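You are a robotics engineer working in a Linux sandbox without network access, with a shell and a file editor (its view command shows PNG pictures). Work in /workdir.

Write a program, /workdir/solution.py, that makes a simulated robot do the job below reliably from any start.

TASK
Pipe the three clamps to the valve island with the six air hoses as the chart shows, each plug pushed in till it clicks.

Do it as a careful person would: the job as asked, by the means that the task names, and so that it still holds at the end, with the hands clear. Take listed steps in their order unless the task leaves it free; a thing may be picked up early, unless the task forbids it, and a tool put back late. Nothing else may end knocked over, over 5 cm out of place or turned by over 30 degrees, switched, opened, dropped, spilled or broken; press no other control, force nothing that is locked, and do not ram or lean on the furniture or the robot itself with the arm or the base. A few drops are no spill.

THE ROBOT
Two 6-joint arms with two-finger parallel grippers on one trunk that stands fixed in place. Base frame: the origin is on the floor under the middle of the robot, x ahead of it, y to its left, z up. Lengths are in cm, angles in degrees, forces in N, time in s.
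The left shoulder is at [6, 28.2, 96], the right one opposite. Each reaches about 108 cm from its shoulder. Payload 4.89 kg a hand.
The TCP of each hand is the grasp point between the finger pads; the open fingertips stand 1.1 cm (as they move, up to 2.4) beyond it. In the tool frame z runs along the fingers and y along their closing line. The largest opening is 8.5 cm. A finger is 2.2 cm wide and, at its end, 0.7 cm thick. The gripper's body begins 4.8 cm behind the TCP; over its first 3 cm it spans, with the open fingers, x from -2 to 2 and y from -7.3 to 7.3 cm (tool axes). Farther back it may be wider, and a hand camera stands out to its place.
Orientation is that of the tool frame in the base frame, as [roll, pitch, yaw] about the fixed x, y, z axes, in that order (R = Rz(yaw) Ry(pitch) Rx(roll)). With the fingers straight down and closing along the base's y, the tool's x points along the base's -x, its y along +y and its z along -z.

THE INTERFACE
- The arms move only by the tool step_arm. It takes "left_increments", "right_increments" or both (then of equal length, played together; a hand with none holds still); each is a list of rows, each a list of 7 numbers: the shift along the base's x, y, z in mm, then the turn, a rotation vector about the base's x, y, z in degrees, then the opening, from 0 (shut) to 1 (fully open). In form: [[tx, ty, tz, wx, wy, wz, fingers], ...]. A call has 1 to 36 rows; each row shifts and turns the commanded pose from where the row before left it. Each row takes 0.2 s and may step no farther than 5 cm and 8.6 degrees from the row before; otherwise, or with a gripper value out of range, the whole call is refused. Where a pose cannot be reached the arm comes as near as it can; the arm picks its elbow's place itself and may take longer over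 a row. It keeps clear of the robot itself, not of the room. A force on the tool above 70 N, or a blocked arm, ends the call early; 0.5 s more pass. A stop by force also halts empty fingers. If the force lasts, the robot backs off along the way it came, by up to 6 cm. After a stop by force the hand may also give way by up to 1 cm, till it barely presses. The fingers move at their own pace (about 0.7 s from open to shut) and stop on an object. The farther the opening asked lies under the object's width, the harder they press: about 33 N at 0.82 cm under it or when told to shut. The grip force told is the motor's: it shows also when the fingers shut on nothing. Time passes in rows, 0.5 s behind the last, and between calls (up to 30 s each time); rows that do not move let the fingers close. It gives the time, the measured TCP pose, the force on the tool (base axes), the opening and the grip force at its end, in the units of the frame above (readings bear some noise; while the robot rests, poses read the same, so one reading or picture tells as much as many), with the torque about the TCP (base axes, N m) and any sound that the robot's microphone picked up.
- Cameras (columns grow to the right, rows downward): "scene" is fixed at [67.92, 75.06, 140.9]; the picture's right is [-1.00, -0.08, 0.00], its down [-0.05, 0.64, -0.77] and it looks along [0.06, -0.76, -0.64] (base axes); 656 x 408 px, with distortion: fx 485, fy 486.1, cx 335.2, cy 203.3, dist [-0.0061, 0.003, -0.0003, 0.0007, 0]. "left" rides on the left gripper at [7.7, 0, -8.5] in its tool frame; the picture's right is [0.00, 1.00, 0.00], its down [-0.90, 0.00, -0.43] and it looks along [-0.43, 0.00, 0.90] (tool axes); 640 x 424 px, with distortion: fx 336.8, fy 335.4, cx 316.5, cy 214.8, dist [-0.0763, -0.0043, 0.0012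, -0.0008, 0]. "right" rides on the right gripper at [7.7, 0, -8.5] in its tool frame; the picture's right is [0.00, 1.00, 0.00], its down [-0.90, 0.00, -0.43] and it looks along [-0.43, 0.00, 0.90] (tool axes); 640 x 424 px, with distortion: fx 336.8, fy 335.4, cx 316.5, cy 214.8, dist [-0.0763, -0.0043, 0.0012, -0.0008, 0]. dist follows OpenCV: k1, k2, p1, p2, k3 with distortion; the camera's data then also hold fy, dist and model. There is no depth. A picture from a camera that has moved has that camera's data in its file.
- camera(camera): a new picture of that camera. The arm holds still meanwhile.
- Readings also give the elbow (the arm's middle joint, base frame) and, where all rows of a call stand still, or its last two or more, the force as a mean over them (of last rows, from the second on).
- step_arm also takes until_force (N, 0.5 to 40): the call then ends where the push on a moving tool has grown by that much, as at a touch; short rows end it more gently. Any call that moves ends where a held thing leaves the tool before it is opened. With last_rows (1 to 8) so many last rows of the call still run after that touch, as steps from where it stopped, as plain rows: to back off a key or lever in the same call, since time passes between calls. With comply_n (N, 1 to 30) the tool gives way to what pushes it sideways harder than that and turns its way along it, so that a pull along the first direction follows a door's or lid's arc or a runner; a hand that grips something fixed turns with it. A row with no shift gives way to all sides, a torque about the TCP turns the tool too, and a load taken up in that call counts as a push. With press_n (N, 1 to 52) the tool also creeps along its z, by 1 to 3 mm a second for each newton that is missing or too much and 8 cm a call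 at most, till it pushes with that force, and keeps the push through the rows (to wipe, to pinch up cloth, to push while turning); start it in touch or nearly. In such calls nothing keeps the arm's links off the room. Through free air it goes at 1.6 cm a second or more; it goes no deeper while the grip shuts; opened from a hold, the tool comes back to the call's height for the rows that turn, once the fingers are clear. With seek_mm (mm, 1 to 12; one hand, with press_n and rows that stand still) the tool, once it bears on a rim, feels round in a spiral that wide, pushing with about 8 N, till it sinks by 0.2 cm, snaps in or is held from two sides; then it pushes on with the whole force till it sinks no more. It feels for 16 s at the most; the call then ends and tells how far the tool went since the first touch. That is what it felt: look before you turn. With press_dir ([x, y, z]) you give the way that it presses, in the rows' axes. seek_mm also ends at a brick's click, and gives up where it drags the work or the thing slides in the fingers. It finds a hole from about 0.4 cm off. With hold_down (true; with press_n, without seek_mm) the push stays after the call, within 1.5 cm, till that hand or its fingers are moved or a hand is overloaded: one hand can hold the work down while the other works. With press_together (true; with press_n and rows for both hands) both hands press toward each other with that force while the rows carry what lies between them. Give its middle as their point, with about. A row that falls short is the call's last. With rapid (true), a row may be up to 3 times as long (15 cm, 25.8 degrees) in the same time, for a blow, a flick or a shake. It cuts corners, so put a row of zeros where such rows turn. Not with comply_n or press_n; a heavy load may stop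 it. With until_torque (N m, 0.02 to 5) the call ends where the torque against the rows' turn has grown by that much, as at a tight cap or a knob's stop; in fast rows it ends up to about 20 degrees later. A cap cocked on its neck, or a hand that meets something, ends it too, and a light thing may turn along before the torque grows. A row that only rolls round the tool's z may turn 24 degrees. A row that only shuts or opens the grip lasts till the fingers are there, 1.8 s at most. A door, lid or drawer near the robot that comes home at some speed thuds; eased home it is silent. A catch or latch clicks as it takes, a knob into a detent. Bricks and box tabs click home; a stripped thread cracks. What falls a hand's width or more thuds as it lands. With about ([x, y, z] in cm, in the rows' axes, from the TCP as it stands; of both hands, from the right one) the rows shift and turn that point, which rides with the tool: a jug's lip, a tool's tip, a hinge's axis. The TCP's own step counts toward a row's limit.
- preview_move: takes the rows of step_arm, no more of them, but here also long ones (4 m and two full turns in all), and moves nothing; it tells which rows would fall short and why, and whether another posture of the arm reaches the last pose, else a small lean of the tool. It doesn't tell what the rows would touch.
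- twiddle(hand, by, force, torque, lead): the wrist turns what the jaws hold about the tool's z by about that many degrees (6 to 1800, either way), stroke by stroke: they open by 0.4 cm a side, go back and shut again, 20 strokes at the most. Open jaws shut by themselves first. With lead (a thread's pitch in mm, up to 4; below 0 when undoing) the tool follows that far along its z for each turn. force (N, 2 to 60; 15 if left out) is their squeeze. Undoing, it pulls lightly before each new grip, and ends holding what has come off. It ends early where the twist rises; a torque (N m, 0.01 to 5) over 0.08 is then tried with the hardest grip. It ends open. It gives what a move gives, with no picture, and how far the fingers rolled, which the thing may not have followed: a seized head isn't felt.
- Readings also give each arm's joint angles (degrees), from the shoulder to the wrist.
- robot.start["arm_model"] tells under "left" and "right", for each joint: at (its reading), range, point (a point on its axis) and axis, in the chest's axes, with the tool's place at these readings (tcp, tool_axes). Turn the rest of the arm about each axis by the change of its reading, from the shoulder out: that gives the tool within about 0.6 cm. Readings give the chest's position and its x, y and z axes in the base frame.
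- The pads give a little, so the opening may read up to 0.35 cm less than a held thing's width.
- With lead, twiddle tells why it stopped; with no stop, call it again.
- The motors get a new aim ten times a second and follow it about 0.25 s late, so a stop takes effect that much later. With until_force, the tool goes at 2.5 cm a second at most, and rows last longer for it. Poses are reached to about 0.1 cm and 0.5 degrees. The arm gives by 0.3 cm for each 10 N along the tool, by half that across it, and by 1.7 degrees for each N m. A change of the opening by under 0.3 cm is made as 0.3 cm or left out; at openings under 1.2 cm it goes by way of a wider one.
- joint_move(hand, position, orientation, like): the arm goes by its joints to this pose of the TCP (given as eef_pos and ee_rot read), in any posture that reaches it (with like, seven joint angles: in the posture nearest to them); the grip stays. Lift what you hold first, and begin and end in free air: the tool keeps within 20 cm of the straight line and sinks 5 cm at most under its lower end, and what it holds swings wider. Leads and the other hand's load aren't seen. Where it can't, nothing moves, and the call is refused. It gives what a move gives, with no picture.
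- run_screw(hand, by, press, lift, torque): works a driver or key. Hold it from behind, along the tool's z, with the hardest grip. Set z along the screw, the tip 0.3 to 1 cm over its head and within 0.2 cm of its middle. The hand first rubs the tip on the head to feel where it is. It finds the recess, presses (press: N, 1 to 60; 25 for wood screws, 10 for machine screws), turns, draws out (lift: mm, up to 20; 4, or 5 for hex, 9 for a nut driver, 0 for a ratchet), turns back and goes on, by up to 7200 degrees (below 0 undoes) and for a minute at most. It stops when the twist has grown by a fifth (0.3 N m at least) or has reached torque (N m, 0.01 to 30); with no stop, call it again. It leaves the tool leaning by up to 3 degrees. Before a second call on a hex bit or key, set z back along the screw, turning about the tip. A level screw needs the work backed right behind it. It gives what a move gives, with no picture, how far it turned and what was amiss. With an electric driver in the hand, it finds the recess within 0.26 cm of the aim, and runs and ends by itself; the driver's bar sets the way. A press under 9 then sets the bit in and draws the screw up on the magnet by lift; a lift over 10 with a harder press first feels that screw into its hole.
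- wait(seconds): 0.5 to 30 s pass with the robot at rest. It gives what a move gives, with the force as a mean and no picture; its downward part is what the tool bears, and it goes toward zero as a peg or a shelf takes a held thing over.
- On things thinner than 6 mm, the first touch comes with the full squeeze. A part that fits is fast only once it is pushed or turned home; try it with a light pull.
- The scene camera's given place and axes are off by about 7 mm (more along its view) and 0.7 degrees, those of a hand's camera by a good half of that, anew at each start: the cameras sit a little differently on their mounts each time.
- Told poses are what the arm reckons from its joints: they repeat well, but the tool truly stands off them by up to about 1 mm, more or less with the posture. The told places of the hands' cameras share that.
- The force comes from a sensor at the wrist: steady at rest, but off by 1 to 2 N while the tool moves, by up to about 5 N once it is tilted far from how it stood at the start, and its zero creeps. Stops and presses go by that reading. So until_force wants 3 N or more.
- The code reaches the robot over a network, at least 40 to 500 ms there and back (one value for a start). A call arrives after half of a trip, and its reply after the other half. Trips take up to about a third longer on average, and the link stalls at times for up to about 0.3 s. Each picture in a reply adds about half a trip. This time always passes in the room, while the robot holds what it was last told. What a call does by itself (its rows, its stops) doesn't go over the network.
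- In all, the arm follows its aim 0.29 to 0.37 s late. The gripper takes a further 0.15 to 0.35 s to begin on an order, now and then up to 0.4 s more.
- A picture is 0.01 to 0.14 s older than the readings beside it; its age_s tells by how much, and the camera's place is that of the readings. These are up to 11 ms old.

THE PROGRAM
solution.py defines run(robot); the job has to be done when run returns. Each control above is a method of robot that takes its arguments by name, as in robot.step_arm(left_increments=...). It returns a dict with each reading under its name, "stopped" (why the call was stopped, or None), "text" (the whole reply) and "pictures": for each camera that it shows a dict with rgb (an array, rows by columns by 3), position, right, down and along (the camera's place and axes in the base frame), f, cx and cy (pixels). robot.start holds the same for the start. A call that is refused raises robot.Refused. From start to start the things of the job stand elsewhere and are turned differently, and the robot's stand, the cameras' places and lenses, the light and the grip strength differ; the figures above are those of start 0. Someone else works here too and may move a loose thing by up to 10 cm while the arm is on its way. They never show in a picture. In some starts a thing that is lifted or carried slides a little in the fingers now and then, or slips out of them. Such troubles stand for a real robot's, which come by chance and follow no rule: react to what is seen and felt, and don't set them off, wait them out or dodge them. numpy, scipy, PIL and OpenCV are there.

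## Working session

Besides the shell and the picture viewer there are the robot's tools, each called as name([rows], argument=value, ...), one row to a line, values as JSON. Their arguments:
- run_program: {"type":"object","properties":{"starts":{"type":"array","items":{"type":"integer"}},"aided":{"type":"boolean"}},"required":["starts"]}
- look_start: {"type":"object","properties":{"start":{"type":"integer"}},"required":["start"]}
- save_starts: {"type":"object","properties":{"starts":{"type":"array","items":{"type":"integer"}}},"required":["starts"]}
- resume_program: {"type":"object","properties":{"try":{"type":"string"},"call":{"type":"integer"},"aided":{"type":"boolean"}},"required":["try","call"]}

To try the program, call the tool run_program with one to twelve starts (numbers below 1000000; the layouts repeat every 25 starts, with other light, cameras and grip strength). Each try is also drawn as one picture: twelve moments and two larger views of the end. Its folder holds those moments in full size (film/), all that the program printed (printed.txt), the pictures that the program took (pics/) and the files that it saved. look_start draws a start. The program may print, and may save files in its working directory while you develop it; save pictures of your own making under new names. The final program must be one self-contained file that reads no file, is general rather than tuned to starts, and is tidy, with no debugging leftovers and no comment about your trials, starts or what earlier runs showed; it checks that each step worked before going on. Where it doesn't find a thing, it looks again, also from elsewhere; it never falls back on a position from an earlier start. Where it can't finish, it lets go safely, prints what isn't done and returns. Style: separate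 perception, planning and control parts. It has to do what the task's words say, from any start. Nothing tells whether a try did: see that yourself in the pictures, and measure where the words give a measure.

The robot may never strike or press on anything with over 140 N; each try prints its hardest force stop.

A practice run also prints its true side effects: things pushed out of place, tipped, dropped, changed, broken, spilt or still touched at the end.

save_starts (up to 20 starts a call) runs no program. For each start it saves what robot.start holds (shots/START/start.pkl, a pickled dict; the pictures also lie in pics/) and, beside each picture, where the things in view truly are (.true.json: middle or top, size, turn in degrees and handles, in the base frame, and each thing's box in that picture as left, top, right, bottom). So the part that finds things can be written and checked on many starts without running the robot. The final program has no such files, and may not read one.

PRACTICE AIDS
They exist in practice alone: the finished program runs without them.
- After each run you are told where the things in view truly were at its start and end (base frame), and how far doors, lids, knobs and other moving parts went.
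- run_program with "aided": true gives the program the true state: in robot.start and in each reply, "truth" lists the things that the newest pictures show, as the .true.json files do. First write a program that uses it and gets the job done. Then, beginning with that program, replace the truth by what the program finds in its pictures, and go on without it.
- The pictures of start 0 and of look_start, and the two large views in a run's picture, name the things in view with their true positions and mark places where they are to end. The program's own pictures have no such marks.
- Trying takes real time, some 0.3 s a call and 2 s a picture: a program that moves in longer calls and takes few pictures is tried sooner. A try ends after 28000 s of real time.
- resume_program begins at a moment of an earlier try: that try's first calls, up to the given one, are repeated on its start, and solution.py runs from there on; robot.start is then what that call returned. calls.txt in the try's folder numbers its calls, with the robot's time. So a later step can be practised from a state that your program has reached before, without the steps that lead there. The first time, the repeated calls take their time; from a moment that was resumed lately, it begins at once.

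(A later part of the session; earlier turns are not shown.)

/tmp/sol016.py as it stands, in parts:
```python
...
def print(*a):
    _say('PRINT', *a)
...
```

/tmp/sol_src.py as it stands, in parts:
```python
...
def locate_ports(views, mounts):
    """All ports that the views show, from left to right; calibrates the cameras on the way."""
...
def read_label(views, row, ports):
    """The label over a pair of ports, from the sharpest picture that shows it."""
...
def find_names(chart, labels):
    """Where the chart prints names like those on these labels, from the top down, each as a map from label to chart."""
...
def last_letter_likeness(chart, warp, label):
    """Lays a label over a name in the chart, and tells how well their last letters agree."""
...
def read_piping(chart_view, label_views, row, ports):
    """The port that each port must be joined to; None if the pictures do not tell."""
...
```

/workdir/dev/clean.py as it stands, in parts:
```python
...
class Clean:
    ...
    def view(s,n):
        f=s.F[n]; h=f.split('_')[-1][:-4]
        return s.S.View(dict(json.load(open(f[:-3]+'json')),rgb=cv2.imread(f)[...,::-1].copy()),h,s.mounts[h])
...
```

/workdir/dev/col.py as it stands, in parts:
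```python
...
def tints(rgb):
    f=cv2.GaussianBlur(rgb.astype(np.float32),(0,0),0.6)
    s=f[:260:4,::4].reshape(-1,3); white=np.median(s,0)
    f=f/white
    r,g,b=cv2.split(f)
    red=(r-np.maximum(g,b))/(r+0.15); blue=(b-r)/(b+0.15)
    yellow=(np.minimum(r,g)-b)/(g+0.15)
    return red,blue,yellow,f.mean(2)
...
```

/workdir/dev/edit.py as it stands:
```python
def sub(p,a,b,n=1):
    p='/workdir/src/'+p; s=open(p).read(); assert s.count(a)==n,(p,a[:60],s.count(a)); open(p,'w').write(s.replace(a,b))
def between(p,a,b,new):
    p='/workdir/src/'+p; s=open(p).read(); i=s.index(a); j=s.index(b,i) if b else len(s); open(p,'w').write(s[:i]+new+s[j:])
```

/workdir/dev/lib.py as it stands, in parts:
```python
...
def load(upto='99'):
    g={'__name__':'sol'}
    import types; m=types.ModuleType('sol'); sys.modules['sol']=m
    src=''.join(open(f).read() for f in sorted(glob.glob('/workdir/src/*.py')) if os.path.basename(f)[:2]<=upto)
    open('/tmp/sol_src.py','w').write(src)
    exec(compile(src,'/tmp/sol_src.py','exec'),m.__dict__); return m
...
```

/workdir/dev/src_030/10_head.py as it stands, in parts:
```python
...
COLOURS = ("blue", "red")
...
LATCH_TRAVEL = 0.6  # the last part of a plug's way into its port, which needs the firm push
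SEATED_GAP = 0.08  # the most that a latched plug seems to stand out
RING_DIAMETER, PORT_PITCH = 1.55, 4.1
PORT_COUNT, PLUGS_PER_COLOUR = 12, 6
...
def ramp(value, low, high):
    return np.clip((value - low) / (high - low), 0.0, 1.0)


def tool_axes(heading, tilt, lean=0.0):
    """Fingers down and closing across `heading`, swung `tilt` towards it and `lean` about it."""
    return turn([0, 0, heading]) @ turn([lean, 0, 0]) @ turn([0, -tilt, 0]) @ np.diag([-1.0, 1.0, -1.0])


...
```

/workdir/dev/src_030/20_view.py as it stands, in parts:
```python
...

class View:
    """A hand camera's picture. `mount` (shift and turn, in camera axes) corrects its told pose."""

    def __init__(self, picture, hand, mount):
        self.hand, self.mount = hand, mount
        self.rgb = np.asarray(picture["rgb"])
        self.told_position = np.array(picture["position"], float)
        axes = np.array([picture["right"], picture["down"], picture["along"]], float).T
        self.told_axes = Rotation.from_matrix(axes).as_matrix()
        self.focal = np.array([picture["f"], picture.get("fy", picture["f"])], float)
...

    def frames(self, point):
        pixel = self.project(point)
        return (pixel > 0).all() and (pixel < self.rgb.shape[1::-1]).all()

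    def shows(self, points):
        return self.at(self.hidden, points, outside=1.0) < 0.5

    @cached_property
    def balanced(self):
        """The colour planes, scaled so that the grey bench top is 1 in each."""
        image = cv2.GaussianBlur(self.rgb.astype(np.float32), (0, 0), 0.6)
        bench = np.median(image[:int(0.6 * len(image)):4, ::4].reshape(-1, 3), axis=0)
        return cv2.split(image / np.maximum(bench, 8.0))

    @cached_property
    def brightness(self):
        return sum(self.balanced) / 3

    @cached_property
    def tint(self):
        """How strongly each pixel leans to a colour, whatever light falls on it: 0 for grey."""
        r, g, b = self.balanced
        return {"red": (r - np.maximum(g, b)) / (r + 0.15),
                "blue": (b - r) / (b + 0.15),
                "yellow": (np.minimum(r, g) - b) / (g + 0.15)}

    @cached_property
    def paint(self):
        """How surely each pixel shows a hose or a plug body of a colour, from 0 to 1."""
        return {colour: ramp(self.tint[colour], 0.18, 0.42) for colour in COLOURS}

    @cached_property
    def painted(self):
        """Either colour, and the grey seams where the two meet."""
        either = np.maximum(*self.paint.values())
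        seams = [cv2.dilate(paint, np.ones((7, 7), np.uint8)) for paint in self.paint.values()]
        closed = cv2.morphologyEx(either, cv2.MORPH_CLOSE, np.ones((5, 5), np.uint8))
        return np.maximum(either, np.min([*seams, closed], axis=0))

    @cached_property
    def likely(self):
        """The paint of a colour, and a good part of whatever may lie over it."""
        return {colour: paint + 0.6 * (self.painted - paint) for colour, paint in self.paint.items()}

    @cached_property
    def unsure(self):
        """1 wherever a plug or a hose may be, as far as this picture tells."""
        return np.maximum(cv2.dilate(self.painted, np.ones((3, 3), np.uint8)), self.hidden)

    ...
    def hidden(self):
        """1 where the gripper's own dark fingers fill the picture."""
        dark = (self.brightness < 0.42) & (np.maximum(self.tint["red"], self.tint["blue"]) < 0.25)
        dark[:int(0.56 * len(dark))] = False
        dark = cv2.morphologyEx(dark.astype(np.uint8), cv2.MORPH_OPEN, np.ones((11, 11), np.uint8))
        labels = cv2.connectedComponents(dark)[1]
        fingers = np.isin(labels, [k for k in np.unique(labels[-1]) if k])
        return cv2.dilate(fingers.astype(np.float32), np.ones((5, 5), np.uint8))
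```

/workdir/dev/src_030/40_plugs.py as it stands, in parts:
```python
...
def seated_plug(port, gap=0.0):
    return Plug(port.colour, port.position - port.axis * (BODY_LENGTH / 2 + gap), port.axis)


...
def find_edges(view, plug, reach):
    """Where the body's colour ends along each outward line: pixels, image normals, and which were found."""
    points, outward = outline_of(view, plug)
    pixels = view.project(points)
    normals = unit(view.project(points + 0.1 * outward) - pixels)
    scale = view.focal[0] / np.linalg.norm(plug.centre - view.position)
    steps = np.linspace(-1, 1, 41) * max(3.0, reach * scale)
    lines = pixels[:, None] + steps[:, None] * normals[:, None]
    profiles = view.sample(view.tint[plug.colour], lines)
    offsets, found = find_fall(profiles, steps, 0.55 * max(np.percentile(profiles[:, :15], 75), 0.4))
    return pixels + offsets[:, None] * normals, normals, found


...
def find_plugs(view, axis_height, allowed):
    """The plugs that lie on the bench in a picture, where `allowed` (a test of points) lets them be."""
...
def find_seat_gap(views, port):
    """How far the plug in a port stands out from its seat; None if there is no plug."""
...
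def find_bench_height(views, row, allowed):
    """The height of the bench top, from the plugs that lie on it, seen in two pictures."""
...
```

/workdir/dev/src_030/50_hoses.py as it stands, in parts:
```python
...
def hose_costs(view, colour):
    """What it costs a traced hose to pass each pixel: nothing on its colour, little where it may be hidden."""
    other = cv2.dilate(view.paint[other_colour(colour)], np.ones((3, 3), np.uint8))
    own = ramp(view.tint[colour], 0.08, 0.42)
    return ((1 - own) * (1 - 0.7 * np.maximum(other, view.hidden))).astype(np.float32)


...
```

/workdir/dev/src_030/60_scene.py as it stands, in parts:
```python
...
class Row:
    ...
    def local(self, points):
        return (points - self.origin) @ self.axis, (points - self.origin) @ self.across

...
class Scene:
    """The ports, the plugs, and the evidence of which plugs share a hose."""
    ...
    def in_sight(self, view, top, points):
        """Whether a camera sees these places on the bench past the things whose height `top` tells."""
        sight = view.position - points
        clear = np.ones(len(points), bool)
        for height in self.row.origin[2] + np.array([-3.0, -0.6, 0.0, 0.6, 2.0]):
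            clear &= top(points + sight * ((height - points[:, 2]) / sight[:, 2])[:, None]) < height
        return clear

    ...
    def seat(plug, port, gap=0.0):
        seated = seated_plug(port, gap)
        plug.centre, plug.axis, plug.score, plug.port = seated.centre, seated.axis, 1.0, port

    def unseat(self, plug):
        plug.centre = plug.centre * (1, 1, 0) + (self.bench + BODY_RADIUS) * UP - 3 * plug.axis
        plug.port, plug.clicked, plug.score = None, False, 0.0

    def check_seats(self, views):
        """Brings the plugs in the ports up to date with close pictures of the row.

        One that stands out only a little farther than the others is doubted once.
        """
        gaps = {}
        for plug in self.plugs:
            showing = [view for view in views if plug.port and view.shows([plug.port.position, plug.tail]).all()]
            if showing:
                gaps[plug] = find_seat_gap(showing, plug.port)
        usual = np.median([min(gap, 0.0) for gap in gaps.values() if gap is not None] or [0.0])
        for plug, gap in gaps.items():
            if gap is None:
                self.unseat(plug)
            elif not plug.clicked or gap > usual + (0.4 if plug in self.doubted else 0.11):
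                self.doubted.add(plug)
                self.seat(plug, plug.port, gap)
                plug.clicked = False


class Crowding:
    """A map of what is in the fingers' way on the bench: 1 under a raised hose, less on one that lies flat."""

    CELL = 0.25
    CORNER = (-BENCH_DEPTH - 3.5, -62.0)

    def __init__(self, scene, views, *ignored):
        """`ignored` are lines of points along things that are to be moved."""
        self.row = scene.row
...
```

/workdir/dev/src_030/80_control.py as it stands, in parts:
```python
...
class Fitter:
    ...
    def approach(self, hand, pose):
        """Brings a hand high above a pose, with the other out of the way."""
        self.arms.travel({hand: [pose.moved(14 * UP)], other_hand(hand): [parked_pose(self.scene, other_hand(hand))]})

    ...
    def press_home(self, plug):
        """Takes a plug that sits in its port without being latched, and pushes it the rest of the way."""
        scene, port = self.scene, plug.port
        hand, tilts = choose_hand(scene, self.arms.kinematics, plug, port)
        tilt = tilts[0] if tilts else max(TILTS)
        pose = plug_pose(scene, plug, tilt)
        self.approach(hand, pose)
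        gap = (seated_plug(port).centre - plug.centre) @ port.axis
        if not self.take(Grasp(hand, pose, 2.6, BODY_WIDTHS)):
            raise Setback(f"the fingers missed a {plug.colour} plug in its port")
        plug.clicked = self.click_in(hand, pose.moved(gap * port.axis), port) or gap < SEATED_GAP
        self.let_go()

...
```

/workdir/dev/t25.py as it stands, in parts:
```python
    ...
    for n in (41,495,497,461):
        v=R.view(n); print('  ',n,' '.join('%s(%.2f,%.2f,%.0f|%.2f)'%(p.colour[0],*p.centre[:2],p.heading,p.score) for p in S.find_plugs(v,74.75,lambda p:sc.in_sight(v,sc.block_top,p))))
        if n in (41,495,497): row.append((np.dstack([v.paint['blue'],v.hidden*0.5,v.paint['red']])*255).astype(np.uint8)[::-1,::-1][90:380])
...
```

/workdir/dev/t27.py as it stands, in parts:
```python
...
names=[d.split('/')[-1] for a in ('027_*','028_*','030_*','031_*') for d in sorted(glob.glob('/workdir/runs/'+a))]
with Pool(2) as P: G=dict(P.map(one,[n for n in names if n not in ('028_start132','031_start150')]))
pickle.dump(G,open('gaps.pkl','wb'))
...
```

```bash
cd /workdir/dev && python3 - <<'E'
from edit import *
sub('10_head.py','''SEATED_GAP = 0.08  # the most that a latched plug seems to stand out
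''','')
sub('10_head.py','''def tool_axes(''','''def trend(places, values):
    """The straight line that most of these values follow, at their places."""
    fit = least_squares(lambda x: np.append(x[0] + x[1] * places - values, x * (0.01, 0.3)), np.zeros(2),
                        loss="soft_l1", f_scale=0.01)
    return fit.x[0] + fit.x[1] * places


def tool_axes(''')
between('60_scene.py','    def check_seats(','class Crowding','''    def check_seats(self, views):
        """Brings the plugs in the ports up to date with close pictures of the row.

        One that stands out only a little farther than its neighbours is doubted once.
        """
        gaps = {}
        for plug in self.plugs:
            showing = [view for view in views if plug.port and view.shows([plug.port.position, plug.tail]).all()]
            gap = find_seat_gap(showing, plug.port) if showing else None
            if gap is not None:
                gaps[plug] = gap
            elif showing:
                self.unseat(plug)
        places = np.array([self.row.local(plug.centre)[1] for plug in gaps]) / self.row.half_span
        for (plug, gap), usual in zip(gaps.items(), trend(places, np.minimum(list(gaps.values()), 0))):
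            if not plug.clicked or gap > (LATCH_TRAVEL / 2 if plug in self.doubted else usual + 0.045):
                self.doubted.add(plug)
                self.seat(plug, plug.port, gap)
                plug.clicked = False


''')
sub('80_control.py','''        self.approach(hand, pose)
        gap = (seated_plug(port).centre - plug.centre) @ port.axis
''','''        gap = (seated_plug(port).centre - plug.centre) @ port.axis
        plug.clicked = gap < 0  # a slight doubt is worth one attempt only
        self.approach(hand, pose)
''')
sub('80_control.py','or gap < SEATED_GAP','or gap < LATCH_TRAVEL / 2')
sub('80_control.py','"""Takes a plug that sits in its port without being latched, and pushes it the rest of the way."""','"""Takes a plug that stands out of its port, and pushes it the rest of the way."""')

between('20_view.py','''    @cached_property
    def balanced(''','''    @cached_property
    def painted(''','''    @cached_property
    def bench_colour(self):
        return np.median(self.rgb[:int(0.6 * len(self.rgb)):4, ::4].reshape(-1, 3), axis=0)

    @cached_property
    def glare(self):
        """0 for a well exposed picture, and 1 for one in which the bench is burnt out to white."""
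        return float(ramp(self.bench_colour.min(), 225, 254))

    @cached_property
    def balanced(self):
        """The colour planes, scaled so that the grey bench top is 1 in each."""
        image = cv2.GaussianBlur(self.rgb.astype(np.float32), (0, 0), 0.6)
        return cv2.split(image / np.maximum(self.bench_colour, 8.0).astype(np.float32))

    @cached_property
    def tint(self):
        return tints(*self.balanced)

    @cached_property
    def vivid(self):
        """The tints of plugs and hoses, deepened again where glare has bleached them."""
        if self.glare == 0:
            return self.tint
        deepened = tints(*(plane ** (1 + 2.5 * self.glare) for plane in self.balanced))
        return {colour: cv2.morphologyEx(deepened[colour], cv2.MORPH_CLOSE, np.ones((3, 3), np.uint8))
                for colour in COLOURS}

    @cached_property
    def paint(self):
        """How surely each pixel shows a hose or a plug body of a colour, from 0 to 1."""
        return {colour: ramp(self.vivid[colour], 0.18, 0.42) for colour in COLOURS}

''')
sub('20_view.py','''        dark = (self.brightness < 0.42) & (np.maximum(self.tint["red"], self.tint["blue"]) < 0.25)
''','''        grey = np.maximum(self.tint["red"], self.tint["blue"]) < 0.25
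        dark = grey & (sum(self.balanced) / 3 < 0.42 + 0.15 * self.glare)
''')
sub('20_view.py','''class View:
''','''def tints(r, g, b):
    """How strongly each pixel leans to a colour, whatever light falls on it: 0 for grey."""
    return {"red": (r - np.maximum(g, b)) / (r + 0.15),
            "blue": (b - r) / (b + 0.15),
            "yellow": (np.minimum(r, g) - b) / (g + 0.15)}


class View:
''')
sub('40_plugs.py','view.tint[plug.colour]','view.vivid[plug.colour]')
sub('50_hoses.py','view.tint[colour]','view.vivid[colour]',2)
E
grep -n "brightness\|\.tint\[" ../src/*.py | cut -c1-150
cat > t29.py <<'E'
from clean import *
S=load(); R=Clean(S,'031_start150')
V=[R.view(n) for n in list(R.F)[:10]]
P=S.locate_ports(V,R.mounts); sc=S.Scene(P); sc.bench=74.0
rc=S.read_column
def spy(chart,labels):
    sco=np.array([[S.last_letter_likeness(chart,w,l) for l in labels] for w in S.find_names(chart,labels)]); print('   ',np.round(sco,2).tolist()); return rc(chart,labels)
S.read_column=spy
for c,extra in ((17,[]),(22,[19,20]),(27,[24,25]),(32,[29,30])):
    V+= [R.view(n) for n in extra]; r=S.read_piping(R.view(c),V,sc.row,P); print(c,r and [P.index(r[q]) for q in P])
L=[v for v in V if v.hand=='left']
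print([S.read_label(L,sc.row,pair) is not None for pair in zip(P[::2],P[1::2])])
for n in (41,495,497,461):
    v=R.view(n); print('  ',n,v.glare,' '.join('%s(%.2f,%.2f,%.0f|%.2f)'%(p.colour[0],*p.centre[:2],p.heading,p.score) for p in S.find_plugs(v,74.75,lambda p:sc.in_sight(v,sc.block_top,p))))
print('bench',S.find_bench_height([R.view(34),R.view(35)],sc.row,lambda p:sc.row.local(p)[0]<-3))
E
python3 t29.py
```

```text
../src/20_view.py:133:        grey = np.maximum(self.tint["red"], self.tint["blue"]) < 0.25
../src/30_ports.py:27:        tint = view.tint[colour]
../src/30_ports.py:179:        profiles = view.at(view.tint[port.colour], lines)
../src/35_chart.py:36:    return Label(ink_at(view, points), view.at(view.tint["yellow"], points).mean() > 0.25, ports)
    [[0.99, -0.08, 0.4], [0.78, 0.19, 0.35], [0.81, 0.14, 0.52]]
    [[0.78, 0.0, 0.0], [0.98, 0.0, 0.0], [0.59, 0.0, 0.0]]
17 None
    [[0.43, 0.4, 0.04], [0.66, 0.17, 0.28], [0.0, 0.0, 0.0]]
    [[0.85, 0.4, 0.33], [0.51, 0.59, 0.66], [0.0, 0.0, 0.0]]
22 None
    [[0.99, 0.62, 0.87], [0.77, 0.58, 0.85], [0.79, 0.47, 0.97]]
    [[0.78, 0.74, 0.49], [0.98, 0.62, 0.41], [0.58, 0.65, 0.6]]
27 None
    [[0.71, 0.51, 0.58], [0.54, 0.71, 0.52], [0.68, 0.7, 0.81]]
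    [[0.73, 0.95, 0.62], [0.86, 0.66, 0.37], [0.51, 0.74, 0.66]]
32 [4, 5, 8, 9, 0, 1, 10, 11, 2, 3, 6, 7]
[True, True, True, True, True, False]
   41 1.0 b(73.83,-26.45,14|0.88) b(75.02,-31.07,14|0.86) r(74.47,-21.32,-14|0.81) r(82.01,12.82,-18|0.69) r(83.43,17.41,-19|0.69) b(80.61,29.55,-11|0.68) b(78.32,-3.50,-4|0.66) r(77.89,2.29,-22|0.66) r(75.69,-16.71,-14|0.66) b(78.00,-8.22,-4|0.63) r(79.56,6.35,-26|0.57)
   495 1.0 b(73.86,-26.45,14|0.92) b(75.05,-31.08,14|0.89) r(81.23,2.03,-57|0.87) b(78.25,-6.85,-58|0.83) r(74.52,-21.33,-14|0.83) r(75.73,-16.71,-14|0.72) b(89.32,31.03,3|0.70) b(69.59,14.50,-78|0.60) b(69.80,19.86,-123|0.47) b(68.62,14.28,-105|0.47)
   497 1.0 r(74.63,-21.10,-15|1.00) r(81.27,2.23,-56|1.00) b(78.34,-6.71,-60|0.99) b(73.96,-26.25,16|0.82) r(75.84,-16.50,-16|0.78) r(88.55,3.72,-2|0.64)
   461 1.0 b(75.07,-31.14,15|0.81) b(78.25,-7.12,-56|0.74) r(75.78,-16.86,-17|0.71) r(74.56,-21.40,-15|0.59)
bench 73.82537220227226
```

```bash
cd /workdir/dev && python3 - <<'E'
import glob,pickle,numpy as np
r=[]
for d in sorted(glob.glob('/workdir/runs/0[23][3780]_*')):
    try: snap=pickle.load(open(d+'/snap.pkl','rb'))
    except Exception: continue
    ports,_,bench,_=pickle.loads(snap[min(snap)]); z=np.mean([p[1][2] for p in ports]); r.append((bench-74,z-78,int(d.split('start')[1])))
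r=np.array(r); print(len(r),r[:,:2].mean(0),r[:,:2].std(0),r[:,:2].min(0),r[:,:2].max(0),np.corrcoef(r[:,0],r[:,1])[0,1]); print(np.round(r[np.argsort(r[:,0])][[0,1,2,3,-3,-2,-1]],2).tolist())
E
grep -n "bench" ../src/80_control.py
```

```text
49 [-0.02663549 -0.01619102] [0.06083266 0.04633141] [-0.15481012 -0.11614457] [0.12119276 0.0912744 ] 0.818150876352361
[[-0.15, -0.12, 157.0], [-0.14, -0.07, 138.0], [-0.14, -0.08, 120.0], [-0.12, -0.05, 172.0], [0.07, 0.06, 114.0], [0.08, 0.07, 173.0], [0.12, 0.09, 136.0]]
130:        self.measure_bench()
224:    def measure_bench(self):
228:            self.scene.bench = find_bench_height(views, row, lambda points: row.local(points)[0] < -3)
229:            if self.scene.bench is not None:
231:        raise GiveUp("no plugs were found on the bench")
234:        """Looks over the bench, from more places until the next job is beyond doubt. Gives the jobs."""
238:            scene.add_overviews(self.look_with_both(scene.row.point(depth, 0, scene.bench + height), spread))
316:            drop = pose.position[2] - (self.scene.bench + FINGER_REACH + 0.5)
337:        """Drags what a hand holds along the bench, as far as it goes lightly."""
359:        """Lifts a plug that hangs over the bench's edge by its hose, and lays it down farther in."""
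459:        """Lays a held plug on an open part of the bench."""
```

```bash
cd /workdir && ls src dev && wc -l src/*.py && cat src/10_head.py src/20_view.py
```

```text
dev:
ba0.py
base0.py
brief.py
build.sh
cal008.pkl
cap_held.py
clean.py
col.py
dedupe.py
edit.py
extra.py
gaps.pkl
held009.pkl
hook.py
lib.py
mkresume.py
mp.py
obs0.pkl
offline.py
pics.py
replay.py
sheet.py
src_019
src_028
src_030
state.py
t1.py
t10.py
t11.py
t12.py
t13.py
t14.py
t15.py
t16.py
t17.py
t18.py
t19.py
t2.py
t20.py
t21.py
t22.py
t23.py
t24.py
t25.py
t26.py
t27.py
t28.py
t29.py
t3.py
t4.py
t5.py
t6.py
t7.py
t8.py
t9.py
tri0.py
unused.py

src:
10_head.py
20_view.py
30_ports.py
35_chart.py
40_plugs.py
50_hoses.py
60_scene.py
70_planning.py
80_control.py
   100 src/10_head.py
   141 src/20_view.py
   189 src/30_ports.py
    89 src/35_chart.py
   229 src/40_plugs.py
   130 src/50_hoses.py
   274 src/60_scene.py
   516 src/70_planning.py
   495 src/80_control.py
  2163 total
"""Pipe three clamps to a valve island with six push-in air hoses.

The program has three parts:
  perception  finds ports, labels, plugs and hoses in the hand cameras' pictures,
  planning    assigns hoses to ports and chooses hands, grasps and views,
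  control     moves the arms, and grips, carries and pushes in the plugs.

Lengths are in cm and angles in degrees, in the robot's base frame.
"""
import contextlib
import itertools
from dataclasses import dataclass, replace
from functools import cache, cached_property, partial

import cv2
import numpy as np
from scipy.optimize import least_squares, linear_sum_assignment
from scipy.spatial.transform import Rotation

HANDS = ("left", "right")
SIDE = {"left": 1.0, "right": -1.0}
COLOURS = ("blue", "red")
UP = np.array([0.0, 0.0, 1.0])

# The parts. A plug is a steel nipple, a coloured body and a steel ferrule.
BODY_RADIUS, BODY_LENGTH, BODY_BEVEL = 0.75, 2.8, 0.1
NIPPLE_RADIUS, NIPPLE_LENGTH = 0.28, 1.4
FERRULE_RADIUS, FERRULE_LENGTH = 0.55, 0.7
HOSE_RADIUS, HOSE_LENGTH = 0.24, 40.5
LATCH_TRAVEL = 0.6  # the last part of a plug's way into its port, which needs the firm push
RING_DIAMETER, PORT_PITCH = 1.55, 4.1
PORT_COUNT, PLUGS_PER_COLOUR = 12, 6
BENCH_DEPTH = 33.5  # from the ports to the front edge
LABEL_PLACE, LABEL_SIZE = (1.65, 2.0), (6.5, 1.7)  # behind and above a pair of ports; width and height

# The gripper, with the fingers nearly shut.
FINGER_REACH, FINGER_WIDTH, FINGER_THICKNESS = 2.35, 2.2, 0.7
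FULL_OPENING = 8.5
CAMERA_PLACE = np.array([7.7, 0.0, -8.5])


def other_hand(hand):
    return HANDS[1 - HANDS.index(hand)]


def other_colour(colour):
    return COLOURS[1 - COLOURS.index(colour)]


def unit(v):
    return v / np.linalg.norm(v, axis=-1, keepdims=True)


def turn(rotation_vector):
    return Rotation.from_rotvec(rotation_vector, degrees=True).as_matrix()


def turn_between(a, b):
    """The rotation vector that takes orientation a to orientation b."""
    return Rotation.from_matrix(b @ a.T).as_rotvec(degrees=True)


def direction(heading, pitch=0.0):
    h, p = np.radians(heading), np.radians(pitch)
    return np.stack([np.cos(h) * np.cos(p), np.sin(h) * np.cos(p), np.sin(p) + 0 * h], axis=-1)


def heading_of(v):
    return np.degrees(np.arctan2(v[..., 1], v[..., 0]))


def wrap(angle):
    return (angle + 180.0) % 360.0 - 180.0


def ramp(value, low, high):
    return np.clip((value - low) / (high - low), 0.0, 1.0)


def trend(places, values):
    """The straight line that most of these values follow, at their places."""
    fit = least_squares(lambda x: np.append(x[0] + x[1] * places - values, x * (0.01, 0.3)), np.zeros(2),
                        loss="soft_l1", f_scale=0.01)
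    return fit.x[0] + fit.x[1] * places


def tool_axes(heading, tilt, lean=0.0):
    """Fingers down and closing across `heading`, swung `tilt` towards it and `lean` about it."""
    return turn([0, 0, heading]) @ turn([lean, 0, 0]) @ turn([0, -tilt, 0]) @ np.diag([-1.0, 1.0, -1.0])


@dataclass
class Pose:
    position: np.ndarray
    axes: np.ndarray

    def moved(self, shift):
        return Pose(self.position + shift, self.axes)


# ======================================================================================
# Perception
# ======================================================================================

def tints(r, g, b):
    """How strongly each pixel leans to a colour, whatever light falls on it: 0 for grey."""
    return {"red": (r - np.maximum(g, b)) / (r + 0.15),
            "blue": (b - r) / (b + 0.15),
            "yellow": (np.minimum(r, g) - b) / (g + 0.15)}


class View:
    """A hand camera's picture. `mount` (shift and turn, in camera axes) corrects its told pose."""

    def __init__(self, picture, hand, mount):
        self.hand, self.mount = hand, mount
        self.rgb = np.asarray(picture["rgb"])
        self.told_position = np.array(picture["position"], float)
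        axes = np.array([picture["right"], picture["down"], picture["along"]], float).T
        self.told_axes = Rotation.from_matrix(axes).as_matrix()
        self.focal = np.array([picture["f"], picture.get("fy", picture["f"])], float)
        self.centre = np.array([picture["cx"], picture["cy"]], float)
        self.distortion = np.array(picture.get("dist", np.zeros(5)), float)

    @property
    def position(self):
        return self.told_position + self.told_axes @ self.mount[:3]

    @property
    def axes(self):
        return self.told_axes @ turn(self.mount[3:])

    def project(self, points):
        """Pixels of base-frame points; far outside the picture for points that it cannot show."""
        local = (np.asarray(points) - self.position) @ self.axes
        depth = np.maximum(local[..., 2], 1e-3)
        x, y = local[..., 0] / depth, local[..., 1] / depth
        k1, k2, p1, p2, k3 = self.distortion
        r2 = x * x + y * y
        bounded = np.minimum(r2, 2.5)
        gain = 1 + bounded * (k1 + bounded * (k2 + bounded * k3))
        u = x * gain + 2 * p1 * x * y + p2 * (r2 + 2 * x * x)
        v = y * gain + p1 * (r2 + 2 * y * y) + 2 * p2 * x * y
        pixels = np.stack([u, v], axis=-1) * self.focal + self.centre
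        return np.where((r2 < 2.5)[..., None], pixels, -999.0)

    def local_rays(self, pixels):
        matrix = np.array([[self.focal[0], 0, self.centre[0]], [0, self.focal[1], self.centre[1]], [0, 0, 1]])
        flat = np.asarray(pixels, float).reshape(-1, 1, 2)
        xy = cv2.undistortPointsIter(flat, matrix, self.distortion, None, None, (cv2.TERM_CRITERIA_COUNT, 12, 0))
        rays = np.concatenate([xy[:, 0], np.ones((len(flat), 1))], axis=1)
        return unit(rays).reshape(np.shape(pixels)[:-1] + (3,))

    def rays(self, pixels):
        return self.local_rays(pixels) @ self.axes.T

    def on_plane(self, pixels, point, normal=UP):
        rays = self.rays(pixels)
        return self.position + rays * (((point - self.position) @ normal) / (rays @ normal))[..., None]

    @staticmethod
    def sample(image, pixels, outside=0.0):
        flat = np.asarray(pixels, np.float32).reshape(-1, 2)
        padded = np.zeros((-(-max(len(flat), 1) // 1024), 1024, 2), np.float32)
        padded.reshape(-1, 2)[:len(flat)] = flat
        values = cv2.remap(image, padded, None, cv2.INTER_LINEAR, borderValue=outside)
        return values.reshape(-1)[:len(flat)].reshape(np.shape(pixels)[:-1])

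    def at(self, image, points, outside=0.0):
        return self.sample(image, self.project(points), outside)

    def frames(self, point):
        pixel = self.project(point)
        return (pixel > 0).all() and (pixel < self.rgb.shape[1::-1]).all()

    def shows(self, points):
        return self.at(self.hidden, points, outside=1.0) < 0.5

    @cached_property
    def bench_colour(self):
        return np.median(self.rgb[:int(0.6 * len(self.rgb)):4, ::4].reshape(-1, 3), axis=0)

    @cached_property
    def glare(self):
        """0 for a well exposed picture, and 1 for one in which the bench is burnt out to white."""
        return float(ramp(self.bench_colour.min(), 225, 254))

    @cached_property
    def balanced(self):
        """The colour planes, scaled so that the grey bench top is 1 in each."""
        image = cv2.GaussianBlur(self.rgb.astype(np.float32), (0, 0), 0.6)
        return cv2.split(image / np.maximum(self.bench_colour, 8.0).astype(np.float32))

    @cached_property
    def tint(self):
        return tints(*self.balanced)

    @cached_property
    def vivid(self):
        """The tints of plugs and hoses, deepened again where glare has bleached them."""
        if self.glare == 0:
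            return self.tint
        deepened = tints(*(plane ** (1 + 2.5 * self.glare) for plane in self.balanced))
        return {colour: cv2.morphologyEx(deepened[colour], cv2.MORPH_CLOSE, np.ones((3, 3), np.uint8))
                for colour in COLOURS}

    @cached_property
    def paint(self):
        """How surely each pixel shows a hose or a plug body of a colour, from 0 to 1."""
        return {colour: ramp(self.vivid[colour], 0.18, 0.42) for colour in COLOURS}

    @cached_property
    def painted(self):
        """Either colour, and the grey seams where the two meet."""
        either = np.maximum(*self.paint.values())
        seams = [cv2.dilate(paint, np.ones((7, 7), np.uint8)) for paint in self.paint.values()]
        closed = cv2.morphologyEx(either, cv2.MORPH_CLOSE, np.ones((5, 5), np.uint8))
        return np.maximum(either, np.min([*seams, closed], axis=0))

    @cached_property
    def likely(self):
        """The paint of a colour, and a good part of whatever may lie over it."""
        return {colour: paint + 0.6 * (self.painted - paint) for colour, paint in self.paint.items()}

    @cached_property
    def unsure(self):
        """1 wherever a plug or a hose may be, as far as this picture tells."""
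        return np.maximum(cv2.dilate(self.painted, np.ones((3, 3), np.uint8)), self.hidden)

    @cached_property
    def hidden(self):
        """1 where the gripper's own dark fingers fill the picture."""
        grey = np.maximum(self.tint["red"], self.tint["blue"]) < 0.25
        dark = grey & (sum(self.balanced) / 3 < 0.42 + 0.15 * self.glare)
        dark[:int(0.56 * len(dark))] = False
        dark = cv2.morphologyEx(dark.astype(np.uint8), cv2.MORPH_OPEN, np.ones((11, 11), np.uint8))
        labels = cv2.connectedComponents(dark)[1]
        fingers = np.isin(labels, [k for k in np.unique(labels[-1]) if k])
        return cv2.dilate(fingers.astype(np.float32), np.ones((5, 5), np.uint8))
```

```bash
cd /workdir && cat src/35_chart.py && grep -n "def \|^class " src/80_control.py
```

```text
# ---- chart and labels ----------------------------------------------------------------

PRINT_STEP = 0.07
CHART_LEAN = 35.0


@dataclass(eq=False)
class Label:
    """The name on a block: its ink, whether it is on yellow as a clamp's is, and the ports that it stands over."""
    ink: np.ndarray
    on_yellow: bool
    ports: tuple


def rectangle(middle, right, down, width, height):
    """The points of a rectangle in space, row by row."""
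    columns, rows = np.meshgrid(*(np.arange(-size / 2, size / 2, PRINT_STEP) for size in (width, height)))
    return middle + columns[..., None] * right + rows[..., None] * down


def ink_at(view, points):
    """How much darker than its ground the picture is at a grid of points."""
    grey = view.at(view.rgb.max(axis=2).astype(np.float32), points)
    ground = cv2.morphologyEx(grey, cv2.MORPH_CLOSE, np.ones((15, 15), np.uint8))
    return cv2.GaussianBlur(1 - (grey + 1) / (ground + 1), (0, 0), 1.0)


def read_label(views, row, ports):
    """The label over a pair of ports, from the sharpest picture that shows it."""
    middle = (ports[0].position + ports[1].position) / 2 + LABEL_PLACE[0] * row.axis + LABEL_PLACE[1] * UP
    points = rectangle(middle, -row.across, -row.axis, *LABEL_SIZE)
    views = [view for view in views if view.shows(points[::3, ::3]).all()]
    if not views:
        return None
    view = min(views, key=lambda view: ((view.position - middle) ** 2).sum() / (view.position - middle)[2])
    return Label(ink_at(view, points), view.at(view.tint["yellow"], points).mean() > 0.25, ports)


def find_names(chart, labels):
    """Where the chart prints names like those on these labels, from the top down, each as a map from label to chart."""
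    pattern = np.mean([label.ink for label in labels], axis=0)
    scales = np.geomspace(1.1, 2.0, 17)
    scores = np.full((len(scales), *chart.shape), -1.0)
    for score, scale in zip(scores, scales):
        match = cv2.matchTemplate(chart, cv2.resize(pattern, None, fx=scale, fy=scale), cv2.TM_CCOEFF_NORMED)
        score[:match.shape[0], :match.shape[1]] = match
    maps = []
    for _ in labels:
        k, y, x = np.unravel_index(scores.argmax(), scores.shape)
        maps.append(np.array([[scales[k], 0, x], [0, scales[k], y]], np.float32))
        scores[:, max(y - 2 * len(pattern), 0):y + 2 * len(pattern)] = -1
    return sorted(maps, key=lambda warp: warp[1, 2])


def last_letter_likeness(chart, warp, label):
    """Lays a label over a name in the chart, and tells how well their last letters agree."""
    criteria = (cv2.TERM_CRITERIA_COUNT | cv2.TERM_CRITERIA_EPS, 25, 1e-4)
    try:
        warp = cv2.findTransformECC(label.ink, chart, warp.copy(), cv2.MOTION_AFFINE, criteria, None, 3)[1]
    except cv2.error:
        return 0.0
    name = cv2.warpAffine(chart, warp, label.ink.shape[::-1], flags=cv2.INTER_LINEAR | cv2.WARP_INVERSE_MAP)
    last = np.s_[:, int(0.8 * name.shape[1]):]
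    return np.corrcoef(name[last].ravel(), label.ink[last].ravel())[0, 1]


def read_column(chart, labels):
    """The labels in the order in which the chart lists them; None if that is not clear."""
    scores = np.array([[last_letter_likeness(chart, warp, label) for label in labels]
                       for warp in find_names(chart, labels)])
    orders = sorted(itertools.permutations(range(len(labels))), key=lambda order: -np.trace(scores[:, order]))
    best, second = (np.diag(scores[:, order]) for order in orders[:2])
    return [labels[k] for k in orders[0]] if best.min() > 0.6 and best.sum() - second.sum() > 0.1 else None


def read_piping(chart_view, label_views, row, ports):
    """The port that each port must be joined to; None if the pictures do not tell."""
    labels = [read_label(label_views, row, pair) for pair in zip(ports[::2], ports[1::2])]
    if None in labels or 2 * sum(label.on_yellow for label in labels) != len(labels):
        return None
    down = -direction(row.heading, 90 - CHART_LEAN)
    chart = ink_at(chart_view, rectangle(row.origin + 15 * row.axis - 13 * down, -row.across, down, 66, 34))
    valves, clamps = (read_column(chart, [label for label in labels if label.on_yellow == yellow])
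                      for yellow in (False, True))
    if valves is None or clamps is None:
        return None
    links = [(a, b) for valve, clamp in zip(valves, clamps)
             for a in valve.ports for b in clamp.ports if a.colour == b.colour]
    return dict(links + [link[::-1] for link in links])
5:class Setback(Exception):
9:class GiveUp(Exception):
13:class Arms:
19:    def __init__(self, robot):
26:    def pose(self, hand):
30:    def opening(self, hand):
33:    def force(self, hand):
36:    def listen(self, reply):
41:    def look(self, hand):
44:    def heard(self, sound):
50:    def rows_along(self, hand, path, step):
63:    def play(self, rows, **options):
76:    def travel(self, paths, step=4.5):
82:    def check_arrival(self, hand, goal):
88:    def reach(self, hand, *path, step=4.5):
93:    def feel(self, hand, *path, force, step):
97:    def ease_off(self, hand, way):
103:    def seek(self, hand, way, force):
107:    def grip(self, hand, opening):
112:class Fitter:
119:    def __init__(self, robot):
126:    def work(self):
140:    def advance(self):
163:    def report(self):
173:    def look_from(self, poses):
178:    def look_with_both(self, middle, spread, heading=0.0, tilt=0.0, lean=0.0):
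183:    def look_with_one(self, hand, pose):
189:    def look_at_row(self, spread=15.0):
193:    def find_ports(self):
213:    def read_chart(self, label_views):
224:    def measure_bench(self):
233:    def survey(self):
245:    def inspect(self, hand, plug):
259:    def tackle(self, job):
290:    def let_go(self):
297:    def lift_clear(self, hand):
311:    def recover(self):
321:    def take(self, grasp, overshoot=0.0):
336:    def drag(self, hand, shift):
342:    def approach(self, hand, pose):
346:    def catch(self, grasp):
352:    def haul(self, grasp):
358:    def retrieve(self, job):
370:    def pick_up(self, plug, grasp):
382:    def correct_grip(self, plug, grasp):
395:    def carry(self, hand, plug, goal):
399:        def stopped_on(path):
412:    def connect(self, job, grasp, held):
420:    def push_in(self, hand, held, plug, port):
446:    def click_in(self, hand, home, port):
458:    def put_down(self, job, grasp, held, heading):
466:    def press_home(self, plug):
480:    def withdraw(self):
487:def run(robot):
```

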